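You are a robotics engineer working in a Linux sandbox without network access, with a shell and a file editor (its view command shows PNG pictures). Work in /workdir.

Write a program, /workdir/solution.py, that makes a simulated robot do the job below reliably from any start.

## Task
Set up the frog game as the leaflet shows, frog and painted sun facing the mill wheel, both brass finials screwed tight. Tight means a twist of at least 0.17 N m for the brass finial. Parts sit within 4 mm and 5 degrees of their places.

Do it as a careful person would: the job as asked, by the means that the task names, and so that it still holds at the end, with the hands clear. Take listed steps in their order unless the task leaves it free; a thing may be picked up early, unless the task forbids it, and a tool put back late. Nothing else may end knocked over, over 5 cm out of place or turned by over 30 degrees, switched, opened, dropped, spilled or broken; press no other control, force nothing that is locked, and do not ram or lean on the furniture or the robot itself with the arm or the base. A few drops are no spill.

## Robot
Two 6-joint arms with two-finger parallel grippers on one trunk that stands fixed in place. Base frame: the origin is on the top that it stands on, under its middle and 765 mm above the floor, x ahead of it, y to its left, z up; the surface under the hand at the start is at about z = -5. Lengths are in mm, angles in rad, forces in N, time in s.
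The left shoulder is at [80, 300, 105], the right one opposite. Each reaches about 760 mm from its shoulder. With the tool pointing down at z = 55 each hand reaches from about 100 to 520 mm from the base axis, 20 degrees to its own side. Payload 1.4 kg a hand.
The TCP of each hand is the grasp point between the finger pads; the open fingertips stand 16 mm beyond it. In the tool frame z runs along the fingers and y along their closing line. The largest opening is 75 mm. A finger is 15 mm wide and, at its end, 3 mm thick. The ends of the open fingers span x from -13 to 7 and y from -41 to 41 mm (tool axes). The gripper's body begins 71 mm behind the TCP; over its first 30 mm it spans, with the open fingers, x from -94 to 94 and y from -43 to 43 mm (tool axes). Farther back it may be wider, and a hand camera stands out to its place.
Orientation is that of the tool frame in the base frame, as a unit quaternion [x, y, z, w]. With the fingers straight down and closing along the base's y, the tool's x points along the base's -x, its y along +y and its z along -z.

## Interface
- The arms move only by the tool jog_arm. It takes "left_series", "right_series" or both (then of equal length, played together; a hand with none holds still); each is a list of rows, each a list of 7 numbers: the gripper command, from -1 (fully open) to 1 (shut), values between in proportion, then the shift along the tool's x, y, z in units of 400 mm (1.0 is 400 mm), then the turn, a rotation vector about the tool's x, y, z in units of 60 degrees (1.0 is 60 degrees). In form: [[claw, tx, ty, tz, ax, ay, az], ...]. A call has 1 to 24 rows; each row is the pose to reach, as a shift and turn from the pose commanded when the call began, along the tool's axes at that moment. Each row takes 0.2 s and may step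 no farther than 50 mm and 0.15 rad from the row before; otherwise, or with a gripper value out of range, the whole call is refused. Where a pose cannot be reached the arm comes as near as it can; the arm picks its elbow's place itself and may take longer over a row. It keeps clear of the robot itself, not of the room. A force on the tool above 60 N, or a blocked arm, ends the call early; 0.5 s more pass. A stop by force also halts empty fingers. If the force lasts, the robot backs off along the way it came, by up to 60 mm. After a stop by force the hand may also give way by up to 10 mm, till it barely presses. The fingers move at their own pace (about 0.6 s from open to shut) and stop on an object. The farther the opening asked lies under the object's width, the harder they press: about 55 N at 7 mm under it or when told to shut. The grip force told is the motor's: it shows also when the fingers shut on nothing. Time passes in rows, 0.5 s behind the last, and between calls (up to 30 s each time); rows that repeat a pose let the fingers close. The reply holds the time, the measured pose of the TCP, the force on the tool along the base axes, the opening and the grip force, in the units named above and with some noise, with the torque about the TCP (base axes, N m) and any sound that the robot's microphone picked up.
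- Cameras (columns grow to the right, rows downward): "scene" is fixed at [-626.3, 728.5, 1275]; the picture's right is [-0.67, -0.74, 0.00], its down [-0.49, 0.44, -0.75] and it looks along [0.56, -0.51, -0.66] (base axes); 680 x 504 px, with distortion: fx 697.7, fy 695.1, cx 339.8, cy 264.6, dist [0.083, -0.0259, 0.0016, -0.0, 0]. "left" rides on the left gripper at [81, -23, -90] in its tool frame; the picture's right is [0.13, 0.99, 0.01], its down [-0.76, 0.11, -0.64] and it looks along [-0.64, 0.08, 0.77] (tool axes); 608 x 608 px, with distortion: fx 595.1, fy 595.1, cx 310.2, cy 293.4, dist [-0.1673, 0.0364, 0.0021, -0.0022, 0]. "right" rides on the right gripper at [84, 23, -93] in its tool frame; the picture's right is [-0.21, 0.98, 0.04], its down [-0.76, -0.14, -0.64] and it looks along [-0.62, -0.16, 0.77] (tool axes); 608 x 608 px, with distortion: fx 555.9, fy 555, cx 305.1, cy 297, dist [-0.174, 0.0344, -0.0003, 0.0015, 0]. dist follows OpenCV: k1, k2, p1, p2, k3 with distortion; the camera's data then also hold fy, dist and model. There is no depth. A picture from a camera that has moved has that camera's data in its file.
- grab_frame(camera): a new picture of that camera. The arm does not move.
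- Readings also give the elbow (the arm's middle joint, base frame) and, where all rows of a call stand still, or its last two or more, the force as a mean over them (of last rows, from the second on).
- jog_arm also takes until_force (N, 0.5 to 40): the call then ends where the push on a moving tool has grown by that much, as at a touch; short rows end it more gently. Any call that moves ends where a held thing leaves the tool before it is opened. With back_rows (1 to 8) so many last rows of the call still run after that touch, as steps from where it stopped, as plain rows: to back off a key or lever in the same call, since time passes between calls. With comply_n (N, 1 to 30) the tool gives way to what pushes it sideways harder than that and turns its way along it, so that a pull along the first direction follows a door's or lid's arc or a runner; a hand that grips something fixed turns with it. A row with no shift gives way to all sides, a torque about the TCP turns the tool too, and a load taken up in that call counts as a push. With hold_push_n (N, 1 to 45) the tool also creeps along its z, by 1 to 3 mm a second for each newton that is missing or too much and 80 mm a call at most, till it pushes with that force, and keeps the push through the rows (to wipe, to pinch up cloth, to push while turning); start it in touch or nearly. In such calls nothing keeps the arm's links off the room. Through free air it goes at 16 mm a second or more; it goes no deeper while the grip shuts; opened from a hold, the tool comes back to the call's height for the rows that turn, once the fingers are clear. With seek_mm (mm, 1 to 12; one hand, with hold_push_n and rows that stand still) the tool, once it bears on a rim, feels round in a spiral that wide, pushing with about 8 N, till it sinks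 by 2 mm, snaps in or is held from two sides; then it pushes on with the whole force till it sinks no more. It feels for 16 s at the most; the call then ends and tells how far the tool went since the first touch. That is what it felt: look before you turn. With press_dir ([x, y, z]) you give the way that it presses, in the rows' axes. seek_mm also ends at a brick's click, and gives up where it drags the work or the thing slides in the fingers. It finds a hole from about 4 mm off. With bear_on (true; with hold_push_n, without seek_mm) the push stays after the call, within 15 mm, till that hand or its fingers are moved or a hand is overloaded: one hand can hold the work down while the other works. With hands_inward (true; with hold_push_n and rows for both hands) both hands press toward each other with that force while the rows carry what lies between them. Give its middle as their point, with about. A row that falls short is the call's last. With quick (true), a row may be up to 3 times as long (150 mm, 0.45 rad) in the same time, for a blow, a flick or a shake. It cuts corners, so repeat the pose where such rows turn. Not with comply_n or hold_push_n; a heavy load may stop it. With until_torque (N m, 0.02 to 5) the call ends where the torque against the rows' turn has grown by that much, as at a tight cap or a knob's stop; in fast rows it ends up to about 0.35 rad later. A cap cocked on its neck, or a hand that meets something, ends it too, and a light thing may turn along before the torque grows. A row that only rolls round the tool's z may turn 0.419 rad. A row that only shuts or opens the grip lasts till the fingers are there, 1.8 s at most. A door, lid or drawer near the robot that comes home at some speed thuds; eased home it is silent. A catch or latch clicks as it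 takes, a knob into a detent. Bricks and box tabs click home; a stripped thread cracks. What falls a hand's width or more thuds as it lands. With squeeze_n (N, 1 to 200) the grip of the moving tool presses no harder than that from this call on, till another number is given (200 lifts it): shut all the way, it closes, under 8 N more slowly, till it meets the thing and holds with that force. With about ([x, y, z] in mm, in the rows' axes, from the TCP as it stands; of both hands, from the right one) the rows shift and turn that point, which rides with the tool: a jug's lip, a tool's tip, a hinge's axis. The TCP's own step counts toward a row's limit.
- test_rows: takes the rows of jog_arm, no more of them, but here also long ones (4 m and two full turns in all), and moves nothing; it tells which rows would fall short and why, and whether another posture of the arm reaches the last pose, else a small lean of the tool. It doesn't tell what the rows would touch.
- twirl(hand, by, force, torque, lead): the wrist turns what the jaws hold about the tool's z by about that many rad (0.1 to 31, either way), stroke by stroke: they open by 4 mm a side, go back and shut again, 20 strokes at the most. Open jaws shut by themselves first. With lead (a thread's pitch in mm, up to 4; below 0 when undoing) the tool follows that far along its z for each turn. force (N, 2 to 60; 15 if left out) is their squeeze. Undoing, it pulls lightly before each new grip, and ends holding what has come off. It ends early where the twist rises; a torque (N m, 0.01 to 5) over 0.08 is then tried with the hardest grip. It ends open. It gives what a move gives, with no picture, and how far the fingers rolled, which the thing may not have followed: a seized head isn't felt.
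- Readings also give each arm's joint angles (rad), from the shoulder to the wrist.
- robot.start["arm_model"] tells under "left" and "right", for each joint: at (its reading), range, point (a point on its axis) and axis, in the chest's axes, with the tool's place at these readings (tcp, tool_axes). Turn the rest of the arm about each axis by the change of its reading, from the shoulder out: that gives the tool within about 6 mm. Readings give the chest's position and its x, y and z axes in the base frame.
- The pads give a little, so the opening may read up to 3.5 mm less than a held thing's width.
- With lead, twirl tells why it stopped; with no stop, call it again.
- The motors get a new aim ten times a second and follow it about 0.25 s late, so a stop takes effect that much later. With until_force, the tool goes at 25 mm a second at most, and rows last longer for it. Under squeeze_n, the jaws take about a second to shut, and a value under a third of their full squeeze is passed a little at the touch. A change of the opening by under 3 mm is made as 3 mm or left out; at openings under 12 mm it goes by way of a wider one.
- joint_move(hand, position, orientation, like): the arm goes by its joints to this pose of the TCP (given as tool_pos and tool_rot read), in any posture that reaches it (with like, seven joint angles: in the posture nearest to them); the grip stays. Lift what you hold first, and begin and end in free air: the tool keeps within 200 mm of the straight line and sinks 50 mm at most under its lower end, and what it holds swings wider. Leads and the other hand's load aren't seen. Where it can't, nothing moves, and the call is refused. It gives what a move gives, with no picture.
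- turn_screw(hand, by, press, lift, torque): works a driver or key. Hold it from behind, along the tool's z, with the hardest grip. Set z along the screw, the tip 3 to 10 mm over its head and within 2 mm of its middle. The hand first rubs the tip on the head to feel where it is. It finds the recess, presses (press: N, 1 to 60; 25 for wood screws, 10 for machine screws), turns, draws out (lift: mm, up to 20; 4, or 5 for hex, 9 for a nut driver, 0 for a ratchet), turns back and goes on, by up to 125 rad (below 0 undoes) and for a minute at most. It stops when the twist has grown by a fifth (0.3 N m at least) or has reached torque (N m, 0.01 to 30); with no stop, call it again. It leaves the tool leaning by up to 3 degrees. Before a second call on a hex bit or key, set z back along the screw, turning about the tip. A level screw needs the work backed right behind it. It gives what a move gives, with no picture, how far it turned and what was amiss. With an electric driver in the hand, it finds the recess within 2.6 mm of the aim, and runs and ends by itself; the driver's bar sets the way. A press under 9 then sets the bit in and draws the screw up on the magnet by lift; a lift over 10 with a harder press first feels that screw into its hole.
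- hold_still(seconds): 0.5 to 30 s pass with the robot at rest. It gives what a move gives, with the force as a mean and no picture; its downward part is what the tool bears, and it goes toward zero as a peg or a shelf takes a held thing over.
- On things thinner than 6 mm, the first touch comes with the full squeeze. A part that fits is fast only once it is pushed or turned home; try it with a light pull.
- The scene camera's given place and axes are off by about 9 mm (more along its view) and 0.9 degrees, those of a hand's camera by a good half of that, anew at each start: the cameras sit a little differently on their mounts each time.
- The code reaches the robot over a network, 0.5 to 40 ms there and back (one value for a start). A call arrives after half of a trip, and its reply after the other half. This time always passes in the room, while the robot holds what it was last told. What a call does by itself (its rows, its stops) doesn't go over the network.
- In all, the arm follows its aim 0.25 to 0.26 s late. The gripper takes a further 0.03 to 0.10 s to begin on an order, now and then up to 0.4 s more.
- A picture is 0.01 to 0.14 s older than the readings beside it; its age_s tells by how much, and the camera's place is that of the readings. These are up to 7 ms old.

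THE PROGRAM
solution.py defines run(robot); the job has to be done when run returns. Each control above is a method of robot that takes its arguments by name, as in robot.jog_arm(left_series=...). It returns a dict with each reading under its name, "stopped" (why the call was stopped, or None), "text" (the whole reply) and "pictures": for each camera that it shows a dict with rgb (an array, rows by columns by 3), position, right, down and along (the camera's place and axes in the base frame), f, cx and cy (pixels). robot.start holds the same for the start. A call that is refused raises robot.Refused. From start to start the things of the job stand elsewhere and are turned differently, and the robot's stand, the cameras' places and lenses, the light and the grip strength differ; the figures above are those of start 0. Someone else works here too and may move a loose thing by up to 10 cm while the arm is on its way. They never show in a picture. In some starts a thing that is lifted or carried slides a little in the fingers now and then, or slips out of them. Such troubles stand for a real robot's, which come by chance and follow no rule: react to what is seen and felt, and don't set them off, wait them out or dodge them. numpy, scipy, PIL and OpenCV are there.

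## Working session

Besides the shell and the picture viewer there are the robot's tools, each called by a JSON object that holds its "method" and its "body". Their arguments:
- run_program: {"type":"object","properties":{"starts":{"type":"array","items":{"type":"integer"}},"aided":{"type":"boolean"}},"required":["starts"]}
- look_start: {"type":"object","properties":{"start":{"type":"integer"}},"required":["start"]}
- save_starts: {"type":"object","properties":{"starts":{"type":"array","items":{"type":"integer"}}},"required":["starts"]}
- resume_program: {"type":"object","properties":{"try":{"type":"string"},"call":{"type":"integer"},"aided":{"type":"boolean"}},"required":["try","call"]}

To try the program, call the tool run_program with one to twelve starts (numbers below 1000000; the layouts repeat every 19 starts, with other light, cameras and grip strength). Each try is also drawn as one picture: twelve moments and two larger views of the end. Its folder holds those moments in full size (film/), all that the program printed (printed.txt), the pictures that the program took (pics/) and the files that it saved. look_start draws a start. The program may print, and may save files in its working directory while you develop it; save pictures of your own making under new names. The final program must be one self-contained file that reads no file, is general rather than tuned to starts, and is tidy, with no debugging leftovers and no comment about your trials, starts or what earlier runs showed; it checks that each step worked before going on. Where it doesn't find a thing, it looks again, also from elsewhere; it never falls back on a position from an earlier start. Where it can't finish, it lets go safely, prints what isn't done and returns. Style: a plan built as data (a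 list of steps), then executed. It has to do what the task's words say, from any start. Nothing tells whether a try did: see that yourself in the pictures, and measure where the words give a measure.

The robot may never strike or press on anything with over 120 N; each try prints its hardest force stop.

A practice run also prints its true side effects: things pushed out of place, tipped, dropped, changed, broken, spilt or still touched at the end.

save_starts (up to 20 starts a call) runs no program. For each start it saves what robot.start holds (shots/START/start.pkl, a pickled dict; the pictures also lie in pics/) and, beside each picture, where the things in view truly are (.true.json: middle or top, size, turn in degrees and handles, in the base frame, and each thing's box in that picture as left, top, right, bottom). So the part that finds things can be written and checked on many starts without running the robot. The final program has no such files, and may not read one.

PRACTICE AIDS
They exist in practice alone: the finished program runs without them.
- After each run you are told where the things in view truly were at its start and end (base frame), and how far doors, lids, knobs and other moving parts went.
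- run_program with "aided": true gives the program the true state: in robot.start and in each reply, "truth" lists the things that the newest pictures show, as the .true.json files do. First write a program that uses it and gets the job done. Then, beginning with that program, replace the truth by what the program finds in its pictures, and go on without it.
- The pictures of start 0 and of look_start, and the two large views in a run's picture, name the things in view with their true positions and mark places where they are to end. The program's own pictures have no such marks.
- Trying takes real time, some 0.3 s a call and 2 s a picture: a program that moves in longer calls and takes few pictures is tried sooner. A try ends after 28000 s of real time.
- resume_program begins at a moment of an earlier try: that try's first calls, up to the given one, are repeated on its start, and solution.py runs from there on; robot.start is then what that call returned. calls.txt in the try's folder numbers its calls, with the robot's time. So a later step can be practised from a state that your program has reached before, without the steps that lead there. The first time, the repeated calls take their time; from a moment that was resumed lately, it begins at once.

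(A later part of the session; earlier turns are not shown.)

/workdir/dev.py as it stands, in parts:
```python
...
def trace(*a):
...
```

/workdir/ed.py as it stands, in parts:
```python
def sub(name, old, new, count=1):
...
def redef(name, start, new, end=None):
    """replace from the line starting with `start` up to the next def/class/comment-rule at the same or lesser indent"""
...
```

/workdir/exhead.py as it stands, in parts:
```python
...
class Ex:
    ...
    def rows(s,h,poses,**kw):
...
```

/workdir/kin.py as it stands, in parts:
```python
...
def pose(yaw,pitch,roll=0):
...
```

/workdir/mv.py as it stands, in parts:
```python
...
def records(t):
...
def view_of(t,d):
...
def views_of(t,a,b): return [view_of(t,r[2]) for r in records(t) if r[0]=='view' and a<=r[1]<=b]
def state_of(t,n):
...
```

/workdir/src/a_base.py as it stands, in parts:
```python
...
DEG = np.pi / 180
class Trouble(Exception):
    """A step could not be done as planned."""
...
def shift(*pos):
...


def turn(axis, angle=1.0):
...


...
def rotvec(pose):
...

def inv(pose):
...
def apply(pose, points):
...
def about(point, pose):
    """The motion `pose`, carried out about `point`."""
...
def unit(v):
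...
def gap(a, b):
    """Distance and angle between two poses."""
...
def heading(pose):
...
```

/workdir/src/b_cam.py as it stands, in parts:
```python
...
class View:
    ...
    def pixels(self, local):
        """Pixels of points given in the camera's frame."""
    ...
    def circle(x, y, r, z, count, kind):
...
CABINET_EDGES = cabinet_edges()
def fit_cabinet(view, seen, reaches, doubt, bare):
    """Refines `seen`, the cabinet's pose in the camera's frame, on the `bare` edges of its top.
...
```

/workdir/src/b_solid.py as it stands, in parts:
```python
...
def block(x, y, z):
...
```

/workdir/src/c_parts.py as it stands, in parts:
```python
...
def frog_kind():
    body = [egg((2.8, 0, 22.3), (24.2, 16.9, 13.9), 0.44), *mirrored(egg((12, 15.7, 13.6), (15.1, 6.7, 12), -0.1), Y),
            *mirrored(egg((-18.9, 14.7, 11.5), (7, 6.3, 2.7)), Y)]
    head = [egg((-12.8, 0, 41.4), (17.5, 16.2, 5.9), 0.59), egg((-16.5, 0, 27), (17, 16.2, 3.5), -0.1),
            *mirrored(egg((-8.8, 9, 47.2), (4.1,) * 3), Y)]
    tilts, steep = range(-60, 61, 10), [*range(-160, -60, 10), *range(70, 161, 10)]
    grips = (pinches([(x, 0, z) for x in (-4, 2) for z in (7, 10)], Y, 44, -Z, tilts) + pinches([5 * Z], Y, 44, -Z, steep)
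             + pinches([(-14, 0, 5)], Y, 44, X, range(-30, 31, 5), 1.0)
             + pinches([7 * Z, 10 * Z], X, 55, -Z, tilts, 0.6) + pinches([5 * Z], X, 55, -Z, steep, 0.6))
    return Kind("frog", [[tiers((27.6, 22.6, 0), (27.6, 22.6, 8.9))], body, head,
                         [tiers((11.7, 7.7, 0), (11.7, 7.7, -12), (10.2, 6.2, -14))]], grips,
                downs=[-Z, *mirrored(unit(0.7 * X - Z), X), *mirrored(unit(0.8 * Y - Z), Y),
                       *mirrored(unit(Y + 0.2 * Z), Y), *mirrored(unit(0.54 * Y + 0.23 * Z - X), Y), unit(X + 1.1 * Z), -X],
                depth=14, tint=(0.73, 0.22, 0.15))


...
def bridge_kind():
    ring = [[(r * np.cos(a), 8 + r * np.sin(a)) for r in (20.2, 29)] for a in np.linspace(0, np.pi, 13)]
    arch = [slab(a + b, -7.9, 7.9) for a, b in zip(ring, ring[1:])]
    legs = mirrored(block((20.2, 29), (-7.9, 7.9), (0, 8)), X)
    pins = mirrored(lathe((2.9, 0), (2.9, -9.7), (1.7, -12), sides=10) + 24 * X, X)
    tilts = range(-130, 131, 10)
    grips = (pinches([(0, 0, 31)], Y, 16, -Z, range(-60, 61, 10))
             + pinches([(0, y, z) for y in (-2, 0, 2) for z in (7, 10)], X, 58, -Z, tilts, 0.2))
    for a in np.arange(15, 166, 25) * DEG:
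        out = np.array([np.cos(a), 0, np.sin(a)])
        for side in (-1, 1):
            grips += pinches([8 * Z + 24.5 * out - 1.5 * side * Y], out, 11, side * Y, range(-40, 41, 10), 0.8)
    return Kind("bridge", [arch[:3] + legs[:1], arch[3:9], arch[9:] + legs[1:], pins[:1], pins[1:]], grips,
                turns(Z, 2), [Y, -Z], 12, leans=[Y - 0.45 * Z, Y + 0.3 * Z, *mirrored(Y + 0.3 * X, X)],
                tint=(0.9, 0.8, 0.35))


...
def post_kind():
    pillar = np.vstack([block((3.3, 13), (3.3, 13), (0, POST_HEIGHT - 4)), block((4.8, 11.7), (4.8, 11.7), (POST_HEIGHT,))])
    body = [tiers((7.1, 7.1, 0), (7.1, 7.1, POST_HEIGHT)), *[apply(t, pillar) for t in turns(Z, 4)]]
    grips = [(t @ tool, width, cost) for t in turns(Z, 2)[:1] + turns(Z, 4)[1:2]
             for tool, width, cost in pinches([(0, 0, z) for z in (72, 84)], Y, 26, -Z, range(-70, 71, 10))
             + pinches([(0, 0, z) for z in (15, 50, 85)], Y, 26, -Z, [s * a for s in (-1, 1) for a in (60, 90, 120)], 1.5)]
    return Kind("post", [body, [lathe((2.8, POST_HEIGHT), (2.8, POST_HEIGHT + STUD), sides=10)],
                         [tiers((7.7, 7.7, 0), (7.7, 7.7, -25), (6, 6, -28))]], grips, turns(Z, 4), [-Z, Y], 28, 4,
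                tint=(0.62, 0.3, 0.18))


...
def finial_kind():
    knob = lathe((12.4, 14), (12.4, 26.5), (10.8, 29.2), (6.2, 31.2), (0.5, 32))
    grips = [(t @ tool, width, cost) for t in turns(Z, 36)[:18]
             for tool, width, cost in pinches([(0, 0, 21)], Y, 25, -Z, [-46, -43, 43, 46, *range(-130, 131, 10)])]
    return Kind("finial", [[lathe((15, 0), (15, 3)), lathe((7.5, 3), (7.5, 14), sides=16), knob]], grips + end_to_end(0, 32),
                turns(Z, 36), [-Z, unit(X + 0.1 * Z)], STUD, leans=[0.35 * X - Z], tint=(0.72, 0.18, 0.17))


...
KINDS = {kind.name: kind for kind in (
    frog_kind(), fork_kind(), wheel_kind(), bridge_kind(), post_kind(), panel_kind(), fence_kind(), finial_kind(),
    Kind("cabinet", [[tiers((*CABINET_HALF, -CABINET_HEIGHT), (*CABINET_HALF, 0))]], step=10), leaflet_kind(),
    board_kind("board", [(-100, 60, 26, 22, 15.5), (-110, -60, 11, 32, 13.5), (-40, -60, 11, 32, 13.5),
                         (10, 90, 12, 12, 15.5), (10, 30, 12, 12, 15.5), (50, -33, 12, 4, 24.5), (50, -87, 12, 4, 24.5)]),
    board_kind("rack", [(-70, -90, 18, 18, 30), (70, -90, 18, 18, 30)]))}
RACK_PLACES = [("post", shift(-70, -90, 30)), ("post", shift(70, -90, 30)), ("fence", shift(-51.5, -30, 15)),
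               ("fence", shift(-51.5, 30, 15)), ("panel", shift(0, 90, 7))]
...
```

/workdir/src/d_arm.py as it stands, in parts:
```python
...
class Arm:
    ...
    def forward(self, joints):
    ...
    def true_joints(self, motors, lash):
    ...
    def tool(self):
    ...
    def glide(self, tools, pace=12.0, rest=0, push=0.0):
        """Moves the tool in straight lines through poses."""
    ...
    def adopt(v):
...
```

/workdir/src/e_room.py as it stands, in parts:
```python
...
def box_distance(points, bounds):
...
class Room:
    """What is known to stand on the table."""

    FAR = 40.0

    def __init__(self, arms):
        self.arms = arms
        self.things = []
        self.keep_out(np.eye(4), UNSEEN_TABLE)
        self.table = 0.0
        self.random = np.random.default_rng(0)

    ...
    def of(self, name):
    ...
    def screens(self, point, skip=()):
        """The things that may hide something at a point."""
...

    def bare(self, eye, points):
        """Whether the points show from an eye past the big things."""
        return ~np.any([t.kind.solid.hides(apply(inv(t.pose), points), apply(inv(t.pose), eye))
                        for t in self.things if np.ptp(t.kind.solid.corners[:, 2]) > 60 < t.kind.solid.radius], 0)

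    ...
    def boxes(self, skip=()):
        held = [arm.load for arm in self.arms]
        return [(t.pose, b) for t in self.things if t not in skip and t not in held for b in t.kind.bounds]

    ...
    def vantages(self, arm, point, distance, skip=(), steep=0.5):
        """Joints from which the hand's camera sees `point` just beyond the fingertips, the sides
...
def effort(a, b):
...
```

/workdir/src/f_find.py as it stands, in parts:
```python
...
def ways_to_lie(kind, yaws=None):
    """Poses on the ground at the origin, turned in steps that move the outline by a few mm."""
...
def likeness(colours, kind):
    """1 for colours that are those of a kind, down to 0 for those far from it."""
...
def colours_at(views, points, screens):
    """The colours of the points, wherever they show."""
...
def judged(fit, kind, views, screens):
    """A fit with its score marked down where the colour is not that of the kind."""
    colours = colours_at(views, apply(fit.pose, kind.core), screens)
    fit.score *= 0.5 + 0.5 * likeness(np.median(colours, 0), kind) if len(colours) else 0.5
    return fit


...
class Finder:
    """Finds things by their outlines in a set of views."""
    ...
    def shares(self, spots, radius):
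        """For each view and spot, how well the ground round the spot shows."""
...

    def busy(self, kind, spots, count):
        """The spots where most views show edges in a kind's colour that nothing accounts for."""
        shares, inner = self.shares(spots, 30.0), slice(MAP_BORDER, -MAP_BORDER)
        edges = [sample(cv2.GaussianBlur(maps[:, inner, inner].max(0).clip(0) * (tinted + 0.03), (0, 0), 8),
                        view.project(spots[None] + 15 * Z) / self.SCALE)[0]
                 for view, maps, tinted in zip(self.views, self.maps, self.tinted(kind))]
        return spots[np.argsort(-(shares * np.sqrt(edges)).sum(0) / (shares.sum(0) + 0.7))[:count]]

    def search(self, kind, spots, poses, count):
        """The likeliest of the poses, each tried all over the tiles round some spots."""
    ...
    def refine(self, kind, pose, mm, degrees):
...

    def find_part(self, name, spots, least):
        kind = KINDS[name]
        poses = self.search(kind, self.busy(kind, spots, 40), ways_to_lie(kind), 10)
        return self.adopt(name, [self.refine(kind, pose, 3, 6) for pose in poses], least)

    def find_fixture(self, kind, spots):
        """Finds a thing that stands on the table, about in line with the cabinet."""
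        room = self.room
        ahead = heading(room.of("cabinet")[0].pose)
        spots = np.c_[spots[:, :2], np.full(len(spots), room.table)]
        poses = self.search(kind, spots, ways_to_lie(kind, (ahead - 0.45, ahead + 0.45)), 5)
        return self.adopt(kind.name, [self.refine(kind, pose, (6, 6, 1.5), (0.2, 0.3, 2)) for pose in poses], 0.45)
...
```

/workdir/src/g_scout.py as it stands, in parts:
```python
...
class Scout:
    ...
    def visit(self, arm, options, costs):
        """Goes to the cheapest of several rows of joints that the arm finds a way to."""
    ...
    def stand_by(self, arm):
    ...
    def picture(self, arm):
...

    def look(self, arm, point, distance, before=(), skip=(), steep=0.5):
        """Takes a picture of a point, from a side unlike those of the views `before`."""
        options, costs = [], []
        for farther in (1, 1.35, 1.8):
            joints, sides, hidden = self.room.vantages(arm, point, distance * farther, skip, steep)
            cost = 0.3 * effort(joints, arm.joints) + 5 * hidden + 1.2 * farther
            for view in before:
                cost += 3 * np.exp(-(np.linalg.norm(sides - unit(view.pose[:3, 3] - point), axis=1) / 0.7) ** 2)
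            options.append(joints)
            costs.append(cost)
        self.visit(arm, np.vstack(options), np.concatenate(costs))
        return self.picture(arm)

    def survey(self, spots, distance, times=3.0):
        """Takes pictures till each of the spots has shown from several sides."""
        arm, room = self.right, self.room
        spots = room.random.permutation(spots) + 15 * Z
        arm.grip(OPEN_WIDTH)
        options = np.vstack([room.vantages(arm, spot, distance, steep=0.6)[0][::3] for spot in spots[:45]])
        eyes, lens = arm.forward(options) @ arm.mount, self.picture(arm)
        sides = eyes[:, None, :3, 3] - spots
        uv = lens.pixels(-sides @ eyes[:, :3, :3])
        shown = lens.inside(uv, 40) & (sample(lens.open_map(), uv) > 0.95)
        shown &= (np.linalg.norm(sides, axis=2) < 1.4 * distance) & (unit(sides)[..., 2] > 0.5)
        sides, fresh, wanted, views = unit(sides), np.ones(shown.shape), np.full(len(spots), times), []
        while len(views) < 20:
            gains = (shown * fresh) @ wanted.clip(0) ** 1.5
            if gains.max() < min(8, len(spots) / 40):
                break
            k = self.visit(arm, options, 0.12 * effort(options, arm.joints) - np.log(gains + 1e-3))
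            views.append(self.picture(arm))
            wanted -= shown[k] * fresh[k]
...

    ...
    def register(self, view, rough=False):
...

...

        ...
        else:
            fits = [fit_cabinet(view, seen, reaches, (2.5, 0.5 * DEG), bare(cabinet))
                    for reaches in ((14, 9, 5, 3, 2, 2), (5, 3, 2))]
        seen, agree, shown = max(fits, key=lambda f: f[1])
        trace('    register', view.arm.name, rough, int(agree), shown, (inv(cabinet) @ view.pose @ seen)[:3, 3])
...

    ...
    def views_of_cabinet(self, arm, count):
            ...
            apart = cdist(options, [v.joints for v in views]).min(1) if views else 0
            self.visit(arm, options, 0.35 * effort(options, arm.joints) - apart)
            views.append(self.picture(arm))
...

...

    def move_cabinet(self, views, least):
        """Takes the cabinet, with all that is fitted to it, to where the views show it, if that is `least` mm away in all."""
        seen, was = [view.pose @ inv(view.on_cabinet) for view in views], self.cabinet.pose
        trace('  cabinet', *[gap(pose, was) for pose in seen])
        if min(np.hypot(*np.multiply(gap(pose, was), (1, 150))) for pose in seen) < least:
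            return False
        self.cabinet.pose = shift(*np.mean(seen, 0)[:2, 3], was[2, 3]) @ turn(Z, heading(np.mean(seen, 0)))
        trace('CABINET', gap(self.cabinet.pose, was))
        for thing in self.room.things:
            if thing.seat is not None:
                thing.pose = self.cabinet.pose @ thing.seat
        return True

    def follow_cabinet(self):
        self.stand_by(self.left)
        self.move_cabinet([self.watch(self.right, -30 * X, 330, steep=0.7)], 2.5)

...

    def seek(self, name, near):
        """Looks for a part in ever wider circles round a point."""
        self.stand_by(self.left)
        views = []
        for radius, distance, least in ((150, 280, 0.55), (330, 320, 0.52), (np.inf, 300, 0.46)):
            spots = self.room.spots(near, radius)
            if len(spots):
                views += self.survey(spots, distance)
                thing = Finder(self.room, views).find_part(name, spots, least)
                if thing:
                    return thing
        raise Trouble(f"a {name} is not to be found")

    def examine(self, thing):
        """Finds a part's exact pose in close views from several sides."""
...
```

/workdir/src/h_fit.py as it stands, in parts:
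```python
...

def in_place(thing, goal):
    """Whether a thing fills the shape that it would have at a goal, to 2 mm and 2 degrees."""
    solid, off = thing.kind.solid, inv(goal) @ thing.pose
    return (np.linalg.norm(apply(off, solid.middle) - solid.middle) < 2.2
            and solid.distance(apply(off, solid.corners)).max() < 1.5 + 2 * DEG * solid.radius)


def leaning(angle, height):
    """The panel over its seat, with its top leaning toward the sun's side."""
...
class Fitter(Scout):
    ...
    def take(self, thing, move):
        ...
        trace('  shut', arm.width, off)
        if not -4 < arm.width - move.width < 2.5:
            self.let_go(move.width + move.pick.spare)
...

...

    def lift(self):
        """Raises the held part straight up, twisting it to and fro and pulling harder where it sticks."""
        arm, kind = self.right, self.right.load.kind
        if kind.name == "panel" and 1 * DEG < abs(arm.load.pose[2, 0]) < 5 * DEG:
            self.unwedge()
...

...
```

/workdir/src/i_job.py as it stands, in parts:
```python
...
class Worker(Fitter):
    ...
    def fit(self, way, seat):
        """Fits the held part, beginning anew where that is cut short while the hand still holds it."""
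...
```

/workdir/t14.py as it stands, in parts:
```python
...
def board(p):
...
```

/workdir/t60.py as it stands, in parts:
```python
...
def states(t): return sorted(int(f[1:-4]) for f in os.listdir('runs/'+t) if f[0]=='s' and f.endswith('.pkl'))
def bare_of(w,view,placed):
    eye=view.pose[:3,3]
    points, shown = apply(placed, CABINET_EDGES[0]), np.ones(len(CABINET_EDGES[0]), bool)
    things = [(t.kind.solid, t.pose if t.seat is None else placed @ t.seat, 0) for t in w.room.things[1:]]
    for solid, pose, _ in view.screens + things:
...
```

```bash
cd /workdir && cat > t62.py <<'E'
from t60 import *
for t in sys.argv[1:]:
    S=states(t); w=state_of(t,S[0]); out=[]; last={}
    tr=[(r[1],x) for r in records(t) if r[0]=='truth' for x in r[2] if 'cabinet' in x['name']]
    c0=np.array(tr[0][1]['centre']); end=min([n for n,x in tr if np.linalg.norm(np.array(x['centre'])-c0)>2.5]+[9999])
    cur=None
    for r in records(t):
        if r[0]!='view' or not 64<r[1]<end-20: continue
        d=r[2]; q=d['joints']
        if q[2]>1.0 or (d['hand'] in last and np.abs(q-last[d['hand']]).max()<.05): continue
        last[d['hand']]=q; v=view_of(t,d); s=max([x for x in S if x<=r[1]]+[S[0]])
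        if s!=cur: w=state_of(t,s); cur=s
        cab=w.cabinet.pose; seen=inv(v.pose)@cab; B=bare_of(w,v,cab)
        if fit_cabinet(v,seen,(2,),(6,1.2*DEG),B)[2]<200: continue
        f=max([fit_cabinet(v,shift(o)@seen,(10,6,4,3,2,2),(8,1.2*DEG),B) for o in block((-14,-7,0,7,14),(-14,-7,0,7,14),(0,))],key=lambda f:f[1])
        if f[1]<.7*f[2]: continue
        true=cab@inv(f[0]); A=turn(Z,-q[0])[:3,:3]; arm=getattr(w,d['hand'])
        out.append((d['hand'][0],q[2],r[1],A@(true[:3,3]-v.pose[:3,3]),A@rotvec(true@inv(v.pose))/DEG,q))
    print(t,[(a.offset/DEG).round(1) for a in w.arms],(rotvec(w.left.stand)/DEG).round(1))
    for o in sorted(out,key=lambda o:o[:2])[:9]: print(' ',o[0],o[2],o[3].round(1),o[4].round(1),o[5].round(2))
    records.cache_clear()
E
timeout 570 python3 t62.py 047_start53 047_start43 047_start50 047_start55 047_start56 047_start49 043_start38 043_start35 043_start25
```

```text
047_start53 [array([-4. ,  0.1,  0.2,  3.4, -1.6,  2. ]), array([-3.1, -0. , -0.4, -5.8,  0.3, -1.2])] [-0.2 -1.   0. ]
  l 357 [ 9.1 10.6 -4.9] [-0.2  0.2  0.2] [-0.73  0.81  0.57  1.3   0.49  1.81]
  l 283 [10.6  9.8 -4.8] [-0.1  0.2  0.1] [-0.66  0.84  0.58  1.45  0.65  1.01]
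  l 430 [ 4.7  3.3 -1.4] [-0.2  0.1 -0.1] [-0.74  0.6   0.75  1.24  0.8  -1.14]
  l 178 [ 2.8  2.7 -2.1] [ 0.   0.1 -0.1] [-0.73  0.73  0.79  1.07  0.34  1.58]
  l 239 [ 2.2  3.8 -1.8] [-0.   0.   0.1] [-0.77  0.73  0.8   1.12  0.47  1.38]
047_start43 [array([-1.2, -0.2, -0.1, -0.2,  1. ,  3. ]), array([-1.1,  0. , -0.6, -3.3,  1. , -1.7])] [ 0.1 -0.6  0. ]
  r 755 [ 0.3  1.1 -1.6] [-0.1  0.2 -0. ] [1.22 0.55 0.98 1.3  0.36 1.97]
047_start50 [array([-0.5, -0.2, -0.4,  2.9, -0.6, -2.5]), array([-1. , -0.5, -0.4,  1.3, -1.5, -4.5])] [-0.1 -0.5  0. ]
  l 652 [-0.5  1.3 -1.2] [-0.  -0.   0.1] [-0.5   0.58  0.56  1.33  0.37  1.64]
  l 265 [-0.  -0.1 -0.4] [-0.2 -0.2 -0. ] [-0.75  0.66  0.9   1.    0.54  1.89]
  l 545 [-0.4  0.9 -1.1] [-0.  -0.1  0.1] [-0.78  0.79  1.    0.37  0.23  1.76]
  r 653 [-0.1  0.  -0.7] [0.2 0.  0.2] [ 0.4   0.36  0.95  1.43  0.5  -1.19]
047_start55 [array([-0.6, -0.3,  0.1, -1.7, -2.2, -0.7]), array([-0.6,  0.3, -0. , -1.2, -3. ,  0.4])] [-0.  -0.7  0. ]
  l 413 [ 0.5 -1.7  0.2] [ 0.   0.2 -0.1] [-1.23  0.65  0.81  0.99 -0.24  1.56]
  l 183 [ 0.5 -0.9  1.1] [0.1 0.2 0. ] [-0.73  0.68  0.82  1.    0.43  1.97]
  l 244 [ 0.5 -0.1  0.5] [0.1 0.2 0. ] [-0.78  0.67  0.86  1.04  0.55  1.78]
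  l 543 [ 0.7 -1.4  0.3] [-0.   0.2 -0.2] [-0.85  0.84  0.88  0.44  0.21  1.63]
  l 421 [ 0.  -0.5 -0. ] [0.1 0.2 0. ] [-1.08  0.61  0.88  0.91  0.03  1.88]
  l 400 [ 0.3 -2.6 -0.2] [ 0.   0.2 -0.1] [-1.09  0.6   0.9   0.9   0.02  1.87]
  r 670 [-1.4 -0.9 -0.5] [ 0.2  0.1 -0.3] [ 0.35  0.41  0.99  1.42  0.64 -1.16]
047_start56 [array([ 0.7,  0.2, -0.4, -1.8, -0.9, -0.1]), array([1.3, 0.3, 0.1, 0.8, 1.1, 5. ])] [ 0.  -1.1  0. ]
  l 251 [-0.1  0.   0.6] [ 0.1  0.  -0. ] [-0.7   0.71  0.73  1.15  0.54  1.8 ]
  l 354 [-0.1 -1.2  0.2] [ 0.1  0.1 -0.1] [-0.66  0.64  0.8   1.18  0.56  1.84]
  l 452 [-0.4  0.5 -0.6] [ 0. -0.  0.] [-0.85  0.42  0.91  1.31  0.1   1.64]
  l 803 [-0.4 -0.   0.2] [ 0.1 -0.2 -0.2] [-0.39  0.46  0.91  1.24  0.56  0.7 ]
  l 201 [-0.2 -0.9  0.5] [ 0.1 -0.  -0. ] [-0.39  0.47  0.99  1.35  0.67  1.  ]
  l 553 [ 0.3 -0.8 -1.1] [-0.  -0.  -0.2] [-0.74  0.76  1.    0.4   0.26  1.62]
047_start49 [array([ 2.5,  0.1, -0.2, -1.7,  0.7,  1.4]), array([ 1.6,  0.4,  0.1,  4.8, -1.5,  2.4])] [ 0.1 -1.1  0. ]
  l 533 [-0.5  0.1  0.8] [ 0.1 -0.1 -0.1] [-1.07  0.8   0.68  0.83 -0.13 -0.25]
  l 543 [-6.1  0.4 -1.2] [-0.3  0.1  0.4] [-0.77  0.98  0.75  0.39  0.52  1.82]
  l 530 [-6.   0.9 -0.7] [-0.2  0.1  0.4] [-0.77  0.98  0.76  0.39  0.51  1.82]
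  r 633 [ 0.7  2.  -0.6] [-0.2  0.   0. ] [1.19 0.42 0.93 1.36 0.17 1.92]
  r 670 [ 0.5 -1.2 -1.1] [ 0.1  0.  -0.1] [-0.18  0.46  0.99  1.43 -0.77  1.34]
043_start38 [array([ 1.7,  0.2, -0.1,  0.4, -0.7, -4.1]), array([1.9, 0.5, 0.3, 5.4, 1.2, 2.3])] [-0.  -1.2  0. ]
  l 606 [-0.6  0.3  0.6] [-0.   0.  -0.1] [-1.05  0.67  0.85  0.78 -0.16 -0.61]
  l 615 [-7.9 -1.6 -1.6] [-0.3  0.1  0.5] [-0.73  0.89  0.89  0.37  0.49  1.87]
  l 603 [-7.5 -1.2 -1.4] [-0.3  0.1  0.5] [-0.73  0.89  0.89  0.36  0.49  1.86]
  l 397 [-5.6 -3.8 -0.3] [-0.1  0.1 -0. ] [-0.55  0.57  0.93  1.3   0.7   1.58]
043_start35 [array([ 0.8,  0.4, -0.1, -3.4,  0.9, -0.4]), array([ 0.5,  0.9,  0. , -1.5, -0.6, -2. ])] [ 0.2 -1.5  0. ]
  l 764 [ 0.  -0.3 -0.1] [-0.1  0.   0. ] [-0.44  0.62  0.73  1.27  0.56  0.75]
  l 607 [-0.   0.7 -0.2] [-0.1  0.   0.1] [-0.65  0.96  0.79  0.52  0.57  1.99]
  l 598 [ 0.5  0.2 -0.1] [-0.   0.1  0.1] [-0.97  0.72  0.8   0.9  -0.09 -0.49]
  l 638 [ 0.3  0.2 -0. ] [-0.   0.1  0. ] [-0.98  0.72  0.8   0.9  -0.09 -0.5 ]
  l 647 [ 0.2 -0.4 -0.2] [-0.1  0.   0.1] [-0.65  0.96  0.81  0.5   0.57  1.97]
  l 555 [ 0.6 -3.3  0. ] [-0.   0.  -0.2] [-0.65  0.96  0.81  0.51  0.56  1.97]
  l 558 [ 0.4 -0.3 -0.1] [-0.   0.1 -0. ] [-0.97  0.71  0.82  0.89 -0.09 -0.5 ]
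  l 565 [ 0.3  0.4 -0.1] [-0.   0.   0.1] [-0.65  0.95  0.82  0.5   0.56  1.97]
  l 372 [ 0.2  0.3 -0.3] [-0.1  0.   0.1] [-0.47  0.55  1.    1.42  0.74  1.33]
043_start25 [array([-0.5,  0.4, -0.1,  0.2,  1. ,  4.5]), array([-1.1,  0.5, -0.3, -2.2, -0.7, -2.1])] [ 0.  -1.7  0. ]
  l 430 [-0.4  0.6 -0.2] [-0.  -0.1  0. ] [-1.06  0.61  0.87  0.96  0.01  1.92]
  l 511 [-0.   0.  -0.2] [-0.  -0.  -0.3] [-0.89  0.44  0.92  1.33  0.09  1.69]
  l 570 [-0.8 -1.2 -1.2] [ 0.  -0.1 -0.1] [-0.81  0.8   0.97  0.44  0.21  1.68]
```

```bash
cd /workdir && cat > t63.py <<'E'
"collect (told camera pose, true camera pose on the cabinet) for all distinct views of a run"
from t60 import *
for t in sys.argv[1:]:
    S=states(t); w=state_of(t,S[0]); out=[]; last={}; cab0=w.cabinet.pose
    tr=[(r[1],x) for r in records(t) if r[0]=='truth' for x in r[2] if 'cabinet' in x['name']]
    c0=np.array(tr[0][1]['centre']); end=min([n for n,x in tr if np.linalg.norm(np.array(x['centre'])-c0)>1.5]+[9999])
    TT=[x for r in records(t) if r[0]=='truth' and r[1]<S[0] for x in r[2]]; P=[]
    for th in w.room.things:
        if th.kind.name in('post','fork','finial','cabinet','wheel','panel'):
            c=[np.array(x['centre']) for x in TT if x['name'].endswith(th.kind.name)]
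            if c: P.append((th.middle,min(c,key=lambda c:np.linalg.norm(c-th.middle))))
    P=np.array(P); g=least_squares(lambda v:(apply(shift(v[:3])@turn(Z,v[3]),P[:,0])-P[:,1]).ravel(),np.zeros(4),loss='soft_l1'); G=shift(g.x[:3])@turn(Z,g.x[3])
    cur=None
    for r in records(t):
        if r[0]!='view' or not r[1]<end-20: continue
        d=r[2]; q=d['joints']
        if d['hand'] in last and np.abs(q-last[d['hand']]).max()<.05: continue
        last[d['hand']]=q; v=view_of(t,d); s=max([x for x in S if x<=r[1]]+[S[0]])
        if s!=cur: w=state_of(t,s); cur=s
        arm=getattr(w,d['hand']); tool=arm.forward(arm.true_joints(v.joints,v.lash)); v.pose=tool@arm.mount; v.screens[0]=(v.screens[0][0],tool,1.)
        seen=inv(v.pose)@cab0; B=bare_of(w,v,cab0)
        f=fit_cabinet(v,seen,(10,6,4,3,2,2),(8,1.2*DEG),B)
        if f[2]<200: continue
        if f[1]<.75*f[2]: f=max([fit_cabinet(v,shift(o)@seen,(10,6,4,3,2,2),(8,1.2*DEG),B) for o in block((-14,-7,0,7,14),(-14,-7,0,7,14),(0,))],key=lambda f:f[1])
        if f[1]<.7*f[2]: continue
        out.append(dict(n=r[1],hand=d['hand'],q=q,lash=v.lash,told=v.told,on=inv(f[0]),agree=f[1],model=v.pose))
    pickle.dump(dict(views=out,G=G,cab=cab0,s=S[0]),open(f'sv/c{t}.pkl','wb')); print(t,len(out),g.x*[1,1,1,57.3],np.abs(g.fun).max().round(1))
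    records.cache_clear()
E
timeout 570 python3 t63.py 047_start53 047_start49 043_start38 047_start56 047_start55 047_start50 047_start43; cat > t64.py <<'E'
from t60 import *
for t in sys.argv[1:]:
    D=pickle.load(open(f'sv/c{t}.pkl','rb')); w=state_of(t,D['s']); rows=[]
    for v in D['views']:
        arm=getattr(w,v['hand']); read=v['told']@inv(arm.told_mount); true=D['G']@D['cab']@v['on']@inv(arm.mount); model=D['G']@v['model']@inv(arm.mount)
        rows.append((v['hand'][0],np.linalg.norm((true-model)[:3,3]),v['n'],read[:3,3].round(0),(true-read)[:3,3].round(0),(true-model)[:3,3].round(1),v['q'].round(1)))
    for h in 'lr':
        R=sorted([r for r in rows if r[0]==h],key=lambda r:-r[1])
        for r in R[:7]+R[7::12]: print(t[-2:],r[0],*r[2:])
E
python3 t64.py 047_start53 047_start49
```

```text
047_start53 64 [-4.94 -6.57 -1.3   3.48] 1.6
047_start49 85 [ 7.    3.39 -2.21 -2.4 ] 2.2
043_start38 99 [14.41  4.13 -1.94 -1.95] 2.5
047_start56 82 [-1.54  0.88  0.31 -1.06] 2.0
047_start55 93 [-5.38 -2.92  3.01  0.02] 2.8
047_start50 86 [ 9.18  2.43 -3.01  0.25] 1.5
047_start43 93 [-8.16 -1.97  0.51  1.56] 2.3
53 l 283 [404. -55. 149.] [  8. -13.   2.] [14.4  2.2 -4.8] [-0.7  0.8  0.6  1.4  0.6  1. ]
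53 l 357 [ 447. -103.  184.] [  6. -11.   9.] [13.8  2.5 -4.6] [-0.7  0.8  0.6  1.3  0.5  1.8]
53 l 18 [391. -23. 221.] [ 4. -8. -1.] [13.4  2.5 -4.4] [-0.5  0.8  0.7  1.4  0.9 -0.3]
53 l 20 [332. -97. 266.] [ -1. -15.   8.] [ 8.9  0.3 -2.5] [-0.7  0.6  0.6  1.4  0.5 -0.8]
53 l 440 [ 306. -119.  285.] [ -7. -13.   7.] [ 6.5  0.4 -1.2] [-0.7  0.6  0.8  1.2  0.8 -1.1]
53 l 430 [ 305. -120.  285.] [ -7. -13.   7.] [ 5.3 -0.6 -1.6] [-0.7  0.6  0.8  1.2  0.8 -1.1]
53 l 239 [ 424. -107.  153.] [ -4. -15.  11.] [ 4.4  1.4 -1.8] [-0.8  0.7  0.8  1.1  0.5  1.4]
53 l 178 [474. -88. 168.] [ -5. -13.  13.] [ 3.7  0.4 -2.2] [-0.7  0.7  0.8  1.1  0.3  1.6]
53 l 16 [364. -38. 229.] [-10. -20.  10.] [-0.2 -0.9 -0.2] [-0.9  0.6  0.7  1.4  0.1  0.6]
53 r 151 [ 524. -283.  238.] [  0.  -2. -10.] [-0.3  1.7 -0.4] [0.  0.3 1.2 1.2 0.2 1.9]
53 r 72 [210.  43. 258.] [  5. -12. -13.] [-1.3 -0.8 -0.5] [ 1.  -0.1  1.5  1.1 -0.   1.8]
53 r 269 [ 385. -568.   97.] [ 1. 10. -5.] [1.1 0.8 0.6] [-0.6  0.4  1.4  1.2  0.  -2. ]
53 r 104 [ 369. -222.  315.] [-0. -2. -9.] [-1.2  0.7 -0.1] [ 0.1 -0.2  1.4  1.4  0.1  2. ]
53 r 65 [ 201. -291.  260.] [-4.  3. -9.] [-1.1  0.1 -0.6] [ 0.  -0.8  1.8  1.4 -0.  -0.1]
53 r 161 [ 311. -543.  123.] [ 1.  9. -5.] [ 0.9 -0.1  0.4] [-0.6  0.2  1.7  1.2  0.  -1.9]
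53 r 485 [ 441. -393.  151.] [-1.  4. -3.] [-0.8  0.6  0.1] [-0.3  0.3  1.3  1.2  0.1  0.8]
53 r 80 [ 304. -197.  293.] [-1. -2. -8.] [-0.8  0.3 -0. ] [ 0.2 -0.3  1.5  1.4 -0.   1.4]
53 r 51 [ 286. -337.  201.] [10.  4.  7.] [ 0.5 -0.2  0.1] [-0.8 -0.1  2.   1.4 -1.   0.3]
53 r 54 [ 246. -386.  258.] [ -2.   5. -10.] [-0.2  0.  -0.3] [-0.2 -0.5  1.7  1.4  0.  -1.1]
49 l 543 [ 532. -219.  155.] [  4.   9. -31.] [-3.3  4.2 -0.6] [-0.8  1.   0.8  0.4  0.5  1.8]
49 l 530 [ 532. -219.  152.] [  6.  10. -30.] [-2.9  4.5 -0.3] [-0.8  1.   0.8  0.4  0.5  1.8]
49 l 668 [ 397. -147.  189.] [ 11.   4. -20.] [ 0.2 -1.8 -0.5] [-1.2  0.5  1.6 -0.1 -0.8  1.4]
49 l 277 [185. -98. 372.] [ 10.  12. -28.] [ 0.6  1.4 -0.1] [-1.1  0.1  1.1  1.2  0.2 -1.8]
49 l 845 [209. -66. 221.] [ 14.  14. -30.] [0.4 1.1 0.9] [-1.2 -0.4  2.2  0.2 -0.3 -1.8]
49 l 654 [ 397. -148.  189.] [ 13.   6. -20.] [ 0.8 -0.9 -0.5] [-1.2  0.5  1.5 -0.1 -0.8  1.4]
49 l 597 [379.  25. 183.] [  4.  11. -18.] [0.1 0.4 1.2] [-0.6  0.1  1.7  0.6  0.4 -0. ]
49 l 285 [309.  -8. 176.] [  5.   7. -14.] [-0.  -0.7  0.9] [-0.5  0.2  1.6  0.8  1.  -0.1]
49 l 17 [ 243. -118.  300.] [  7.  14. -27.] [-0.7  0.7  0.1] [-1.1  0.1  1.3  1.  -0.  -1.9]
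49 l 166 [ 299. -134.  250.] [  8.  12. -25.] [0.2 0.3 0.5] [-0.9  0.3  1.3  0.8  0.3 -1.2]
49 r 71 [218. 109. 256.] [-3.  9. -1.] [ 0.4  2.4 -1. ] [ 1.1  0.3  1.1  1.3 -0.1  1.7]
49 r 783 [227.  95. 183.] [-5.  8.  1.] [-1.9  1.8  0.3] [1.2 0.2 1.4 1.2 0.3 1.8]
49 r 68 [ 267. -396.  207.] [-2.  1. -2.] [ 0.6  0.3 -2.5] [ 0.1 -0.2  1.9  1.4  0.7 -0.5]
49 r 633 [224. 141. 241.] [-5.  8. -0.] [-1.3  1.4 -0.3] [1.2 0.4 0.9 1.4 0.2 1.9]
49 r 705 [232.  76. 176.] [-5.  7. -1.] [-1.3  0.2 -1.3] [1.2 0.4 1.2 1.5 0.4 2. ]
49 r 520 [242. -39. 139.] [-4.  6.  1.] [-1.6  0.4 -0.2] [ 1.1 -0.   1.8  1.   0.4  0.8]
49 r 658 [ 467. -230.  273.] [-3. -2.  1.] [-0.3 -1.1 -0.8] [-0.2  0.4  1.1  1.4 -0.8  1.3]
49 r 1277 [ 265. -272.  227.] [-3.  3.  4.] [0.3 0.4 1.2] [ 0.6 -0.4  1.8  1.4  0.3 -0.8]
49 r 126 [ 288. -298.  235.] [-4. -4.  0.] [-0.  -0.6 -0.2] [-0.6 -0.3  1.8  1.4 -0.7  0.6]
49 r 58 [ 274. -343.  195.] [-3. -3.  2.] [-0.  -0.1  0.4] [-0.3 -0.4  1.8  1.4 -0.4 -1.5]
49 r 48 [ 217. -222.  199.] [-3.  5.  2.] [0.1 0.1 0.1] [ 0.8 -0.4  1.9  1.4  0.4  0.2]
```

```bash
cd /workdir && cat > t65.py <<'E'
from t60 import *
ims=[]
for t,n in (('047_start55',497),('047_start56',425),('047_start55',404)):
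    v=[v for v in views_of(t,n-8,n) if v.arm.name=='right'][-1]; w=state_of(t,max(x for x in states(t) if x<=n)); cab=w.cabinet.pose; seen=inv(v.pose)@cab; B=bare_of(w,v,cab)
    im=v.rgb[...,::-1].copy()
    for p in v.pixels(apply(seen,CABINET_EDGES[0][B])): cv2.circle(im,tuple(np.clip(p,-99,999).astype(int)),1,(255,0,255),-1)
    ims.append(cv2.resize(im,(480,480)))
cv2.imwrite('v/a.png',np.hstack(ims))
E
python3 t65.py; grep "^49[5-8] \|^40[3-5] " runs/047_start55/log.txt | cut -c1-100
```

```text
403     register left False 277 325 [-0.5 -0.6 0.9]
403   cabinet (2.95 0.00) (1.16 0.00)
404     register right False 15 344 [-0.0 -0.1 0.7]
404    locate 3 [0.1, 0.1, 1.5] 0.51 485 [-0.7 0.7 0.9] [0.8 -1.4 0.0] 5.67
404    locate 8 [0.1, 0.1, 1.5] 0.72 472 [-1.5 0.5 1.0] [1.1 -0.2 8.1] 1.08
404 AGAIN the bridge has slid in the fingers
497     register right False 172 385 [0.9 0.2 0.2]
497     register left False 308 391 [1.7 0.4 -0.5]
497    locate 1 [1.5, 0.1] 0.62 462 [0.2 0.4 0.2] [-0.0 -0.5 0.0] 1.89
497    locate 8 [1.5, 0.1] 0.59 442 [2.3 -1.6 -0.3] [2.0 -0.3 1.4] 6.35
497   hover [0.1 0.9 0.2] [0.0 -0.4 0.0]
```

View /workdir/v/a.png

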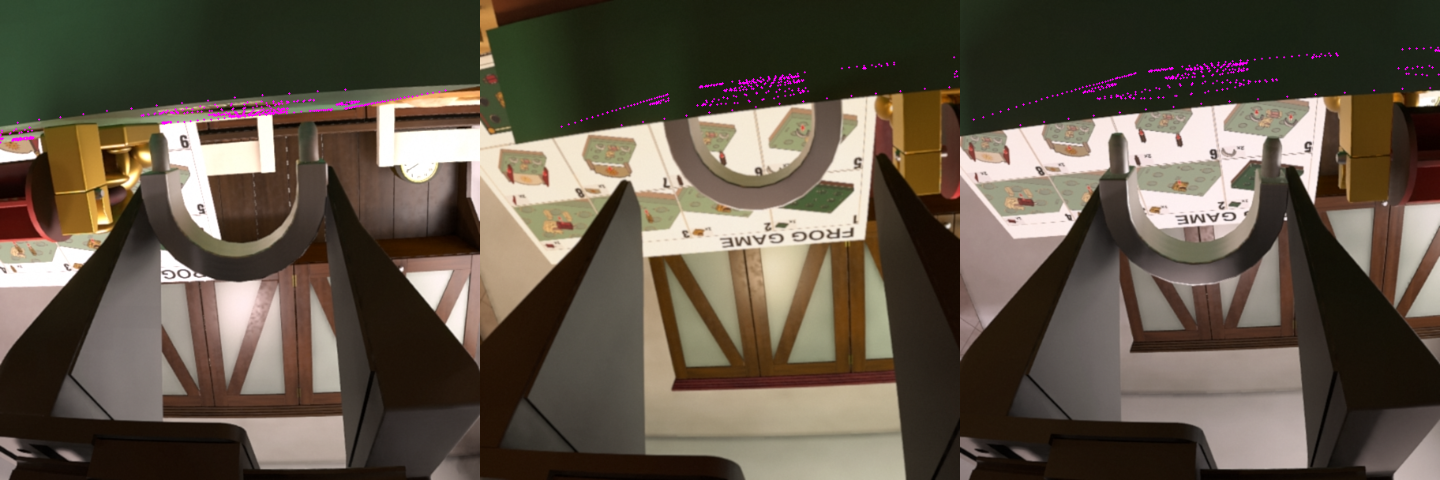

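```bash
cd /workdir && cp -r src src_ctx9 && cat > e1.py <<'E'
from ed import *
# --- tolerance of the seat check
redef('h_','def in_place','''
def in_place(thing, goal):
    """Whether a thing fills the shape that it would have at a goal, a little more closely than the task asks."""
    solid, off = thing.kind.solid, inv(goal) @ thing.pose
    moved = apply(off, solid.middle) - solid.middle
    return (np.linalg.norm(goal[:3, :3] @ moved * [1, 1, 1.4]) < 3.4
            and solid.distance(apply(off, solid.corners) - moved).max() < 0.6 + 2.5 * DEG * solid.radius)
''')
sub('h_','if not -4 < arm.width - move.width < 2.5:','if not -4.9 < arm.width - move.width < 3.1:')
sub('h_','''    def lift(self):''','''    def rock_out(self):
        """Rocks a jammed fork out of its holder, with no more than the board's weight to pull against."""
        arm, fork = self.right, self.right.load.pose
        rocking = np.array([about(apply(fork, -7 * Z), turn(fork[:3, 0], angle * DEG)) @ arm.tool
                            for angle in (10, -10, 10, -10, 10, -10, 0)])
        for height in np.arange(0, 60, 2).clip(None, 28):
            arm.glide(shift(0, 0, height) @ rocking, 24.0, 2, 1.5 * Z)
            trace('  rock', height, arm.tool[2, 3] - rocking[-1, 2, 3] - height, arm.width)
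            if height >= 24 and arm.tool[2, 3] > rocking[-1, 2, 3] + height - 0.5:
                return
        raise Trouble("the fork is stuck")

    def lift(self):''')
sub('h_','''        if kind.name == "panel" and 1 * DEG''','''        if self.room.jammed(arm.load):
            return self.rock_out()
        if kind.name == "panel" and 1 * DEG''')
sub('c_','''RACK_PLACES =''','''FORK_HOLDERS = np.array([(10, 90, 15.5), (10, 30, 15.5)])
RACK_PLACES =''')
sub('c_','tint=(0.73, 0.22, 0.15)','tint=(0.69, 0.2, 0.16)')
sub('c_','tint=(0.9, 0.8, 0.35)','tint=(0.86, 0.75, 0.33)')
sub('c_','tint=(0.62, 0.3, 0.18)','tint=(0.64, 0.32, 0.2)')
sub('c_','tint=(0.72, 0.18, 0.17)','tint=(0.7, 0.18, 0.17)')
# --- room
sub('e_','''    """What is known to stand on the table."""''','''    """What is known to stand on the table.  `haunts` are the places where a missing thing may stand."""''')
sub('e_','        self.things = []\n','        self.things, self.haunts = [], []\n')
sub('e_','for t in self.things if t not in skip and t not in held for b','for t in self.things + self.haunts if t not in [*skip, *held] for b')
sub('e_','''    def bare(self, eye, points):''','''    def by_board(self, point):
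        """Whether a point is on the board or close beside it."""
        return any(box_distance(apply(inv(board.pose), point), board.kind.bounds[0]) < 55 for board in self.of("board"))

    def jammed(self, thing):
        """Whether a thing is a fork that stands crosswise in a holder of the board."""
        return thing.kind.name == "fork" and any(
            np.linalg.norm(pose[:3, 3] - FORK_HOLDERS, axis=1).min() < 16 and pose[2, 2] > 0.95 and abs(pose[0, 0]) < 0.7
            for pose in (inv(board.pose) @ thing.pose for board in self.of("board")))

    def bare(self, eye, points):''')
s=open('src/e_room.py').read().rstrip('\n')+'''


def stretch(joints):
    """How near the elbow is to straight, where the readings are least true."""
    return (1.05 - joints[..., 2]).clip(0)
'''
open('src/e_room.py','w').write(s)
# --- finding
sub('f_','''    """A fit with its score marked down where the colour is not that of the kind."""
    colours = colours_at(views, apply(fit.pose, kind.core), screens)
    fit.score *= 0.5 + 0.5 * likeness(np.median(colours, 0), kind) if len(colours) else 0.5
''','''    """A fit with its score marked down where the outline leaves a doubt and the colour is not that of the kind."""
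    if fit.weight < 0.72:
        colours = colours_at(views, apply(fit.pose, kind.core), screens)
        fit.score *= 0.5 + 0.5 * likeness(np.median(colours, 0), kind) if len(colours) else 0.5
''')
sub('f_','''    def busy(self, kind, spots, count):
        """The spots where most views show edges in a kind's colour that nothing accounts for."""''','''    def busy(self, kind, spots):
        """The spots, first those where most views show edges in a kind's colour that nothing accounts for."""''')
sub('f_','(shares.sum(0) + 0.7))[:count]]','(shares.sum(0) + 0.7))]')
redef('f_','    def find_part(','''
    def find_part(self, name, spots, least):
        kind = KINDS[name]
        spots, haunts = self.busy(kind, spots)[:160], [t.pose for t in self.room.haunts if t.kind is kind]
        for first in range(0, len(spots), 40):
            poses = self.search(kind, spots[first:first + 40], ways_to_lie(kind), 10)
            thing = self.adopt(name, [self.refine(kind, pose, 3, 6) for pose in poses + haunts], least)
            if thing:
                return thing
        return None
''')
# --- looking
redef('g_','    def look(','''
    def look(self, arm, point, distance, before=(), skip=(), steep=0.5):
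        """Takes a picture of a point, from a side unlike those of the views `before`."""
        options, costs = [], []
        for farther, flatter, cost in ((1, 1, 0), (1.35, 1, 0.4), (1.8, 1, 1), (0.75, 1, 2), (1, 0.6, 2.5)):
            joints, sides, hidden = self.room.vantages(arm, point, distance * farther, skip, steep * flatter)
            cost += 0.3 * effort(joints, arm.joints) + 5 * hidden + 3 * stretch(joints)
            for view in before:
                cost += 3 * np.exp(-(np.linalg.norm(sides - unit(view.pose[:3, 3] - point), axis=1) / 0.7) ** 2)
            options.append(joints)
            costs.append(cost)
        self.visit(arm, np.vstack(options), np.concatenate(costs))
        return self.picture(arm)
''')
sub('g_','''        options = np.vstack([room.vantages(arm, spot, distance, steep=0.6)[0][::3] for spot in spots[:45]])
''','''        options = np.array([q for spot in spots[:45] for q in room.vantages(arm, spot, distance, steep=0.6)[0][::3]])
        if not len(options):
            return []
''')
sub('g_','''            points, shown = apply(placed, CABINET_EDGES[0]), np.ones(len(CABINET_EDGES[0]), bool)
''','''            points = apply(placed, CABINET_EDGES[0])
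            shown = unit(eye - points)[:, 2] > 0.13
''')
sub('g_','''            fits = [fit_cabinet(view, seen, reaches, (2.5, 0.5 * DEG), bare(cabinet))
                    for reaches in ((14, 9, 5, 3, 2, 2), (5, 3, 2))]
''','''            edges, ticks = bare(cabinet), range(-14, 15, 7)
            fits = [fit_cabinet(view, seen, reaches, (2.5, 0.5 * DEG), edges) for reaches in ((14, 9, 5, 3, 2, 2), (5, 3, 2))]
            if all(agree < 0.8 * shown for _, agree, shown in fits):
                fits += [fit_cabinet(view, shift(off) @ seen, (10, 6, 4, 3, 2, 2), (8.0, 0.6 * DEG), edges)
                         for off in block(ticks, ticks, [0])]
''')
sub('g_','0.35 * effort(options, arm.joints) - apart)','0.35 * effort(options, arm.joints) + 2 * stretch(options) - apart)')
redef('g_','    def move_cabinet(','''
    def move_cabinet(self, views, least):
        """Takes the cabinet, with all that is fitted to it, to where the views show it, if that is `least` mm away in all."""
        seen, was = [view.pose @ inv(view.on_cabinet) for view in views], self.cabinet.pose
        doubts = least + 25 * stretch(np.array([view.joints for view in views]))
        trace('  cabinet', *[gap(pose, was) for pose in seen], doubts)
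        if any(np.hypot(*np.multiply(gap(pose, was), (1, 150))) < doubt for pose, doubt in zip(seen, doubts)):
            return False
        mean = np.average(seen, 0, doubts ** -2)
        self.cabinet.pose = shift(*mean[:2, 3], was[2, 3]) @ turn(Z, heading(mean))
        trace('CABINET', gap(self.cabinet.pose, was))
        for thing in self.room.things:
            if thing.seat is not None:
                thing.pose = self.cabinet.pose @ thing.seat
        return True
''')
redef('g_','    def seek(','''
    def seek(self, name, near):
        """Looks for a part in ever wider circles round a point."""
        self.stand_by(self.left)
        views = []
        for radius, distance, least in ((150, 280, 0.55), (330, 320, 0.52), (np.inf, 300, 0.46)):
            spots = self.room.spots(near, radius)
            views += self.survey(spots, distance)
            thing = views and Finder(self.room, views).find_part(name, spots, least)
            if thing:
                self.room.haunts = []
                return thing
        raise Trouble(f"a {name} is not to be found")
''')
E
python3 e1.py && sed -n '/^class Trouble/,/^def /p' src/a_base.py; sed -n '/^class Fit/,$p' src/b_solid.py
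```

```text
class Trouble(Exception):
    """A step could not be done as planned."""


class Lost(Trouble):
    """A part is not where it was thought to be."""

    def __init__(self, thing, why):
        super().__init__(f"the {thing.kind.name} {why}")
        self.thing = thing


# ---------------------------------------------------------------- poses

def frame(rot=None, pos=(0, 0, 0)):
class Fit:
    pose: np.ndarray
    score: float
    shown: float
    info: np.ndarray = None
    slips: np.ndarray = None

    @property
    def weight(self):
        """The score, marked down where little of the outline showed."""
        return self.score * self.shown / (self.shown + 40)


def fit_solid(views, solid, pose, doubt, screens=(), reaches=(8, 5, 3, 2, 2), wobble=0.6, start=None):
    """Refines a pose on the edges in several views.

    `doubt` is a 6 x 6 matrix whose columns are the twists by which `pose` may be off, and
    each view may be off sideways by `wobble` mm.  The score is the share of the outline
    that the pictures bear out; `shown` is the outline's length in all views.
    """
    count = len(views)
    free, slips = np.zeros(6), np.zeros((count, 2))
    if start is not None:
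        step = inv(pose) @ start
        free = np.linalg.lstsq(doubt, np.r_[step[:3, 3], rotvec(step)], rcond=1e-6)[0]
    scales = np.multiply(wobble, [v.focal[0] / np.linalg.norm(v.pose[:3, 3] - pose[:3, 3]) for v in views])
    for reach in reaches:
        placed, rows = pose @ twist(doubt @ free), []
        offsets = np.arange(-np.ceil(reach / 0.7) - 1, np.ceil(reach / 0.7) + 1.1) * 0.7
        for k, view in enumerate(views):
            index, uv, normal, weight = shown_edges(view, solid, placed, [*screens, *view.screens])
            if len(index) < 4:
                continue
            strength = edge_profiles(view, uv + scales[k] * slips[k], normal, offsets)
            found, height, _ = peak(strength, offsets, np.exp(-0.9 * (offsets / reach) ** 2) / np.sqrt(strength + 0.02))
            seen = inv(view.pose) @ placed
            grad = pose_jacobian(view, apply(seen, solid.points[index]), normal)[:, :3] @ seen[:3, :3]
            jac = np.zeros((len(index), 6 + 2 * count))
            jac[:, :6] = np.c_[grad, np.cross(solid.points[index], grad)] @ doubt
            jac[:, 6 + 2 * k:8 + 2 * k] = scales[k] * normal
            rows.append((jac, found, weight, np.clip((height - view.grain) / (2 * view.grain), 0, 1)))
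        if not rows:
            return Fit(placed, 0.0, 0.0, np.eye(6), slips)
        jac, found, weight, trust = (np.concatenate(r) for r in zip(*rows))
        now, step = np.r_[free, slips.ravel()], np.zeros(6 + 2 * count)
        for _ in range(4):
            pull = weight * trust / (1 + (3 * (jac @ step - found) / reach) ** 2) / reach
            info = (jac.T * pull) @ jac + np.eye(len(now))
            step = np.linalg.solve(info, (jac.T * pull) @ found - now)
        free, slips = free + step[:6], slips + step[6:].reshape(-1, 2)
    agree = trust * np.exp(-0.5 * ((jac @ step - found) / 0.9) ** 2)
    return Fit(pose @ twist(doubt @ free), (weight * agree).sum() / weight.sum(), weight.sum(), info[:6, :6],
               slips * scales[:, None])


def sweep(view, maps, scale, solid, poses, shifts):
    """How much a view speaks for each of several poses of a solid, each shifted in several ways."""
    seen = inv(view.pose) @ poses
    sides = np.rint(8 * unit(inv(seen)[:, :3, 3] - solid.middle)).astype(int)
    index = np.array([solid.sketch(tuple(side)) for side in sides.tolist()])
    turned = np.swapaxes(seen[:, :3, :3], 1, 2)
    local = solid.points[index] @ turned + seen[:, None, :3, 3]
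    middle = local.mean((0, 1))
    moves = view.pixels(middle + shifts @ view.pose[:3, :3]) - view.pixels(middle)
    return match(maps, view.pixels(local) / scale, np.cross(local, solid.along[index] @ turned), moves / scale)


def find_solid(views, solid, poses, span, doubt, screens=(), wobble=0.15):
    """Like fit_solid, for a solid that may lie as far as `span` mm off any of several poses, along each axis."""
    poses, scale = np.reshape(poses, (-1, 4, 4)), int(span / 4) + 1
    shifts = block(*[np.linspace(-span, span, 2 * min(int(2 * span), 8) + 1)] * 3)
    total = -0.02 * (shifts ** 2).sum(1) / span ** 2 + np.zeros((len(poses), 1))
    for view in views:
        total += sweep(view, view.edge_maps(scale, view.open_map()), scale, solid, poses, shifts)
    starts = [shift(shifts[total[k].argmax()]) @ poses[k] for k in np.argsort(-total.max(1))[:4]]
    reaches = (4 * scale, 3 * scale, 3, 2, 2)
    return max((fit_solid(views, solid, start, doubt, screens, reaches, wobble) for start in starts), key=lambda f: f.weight)
```

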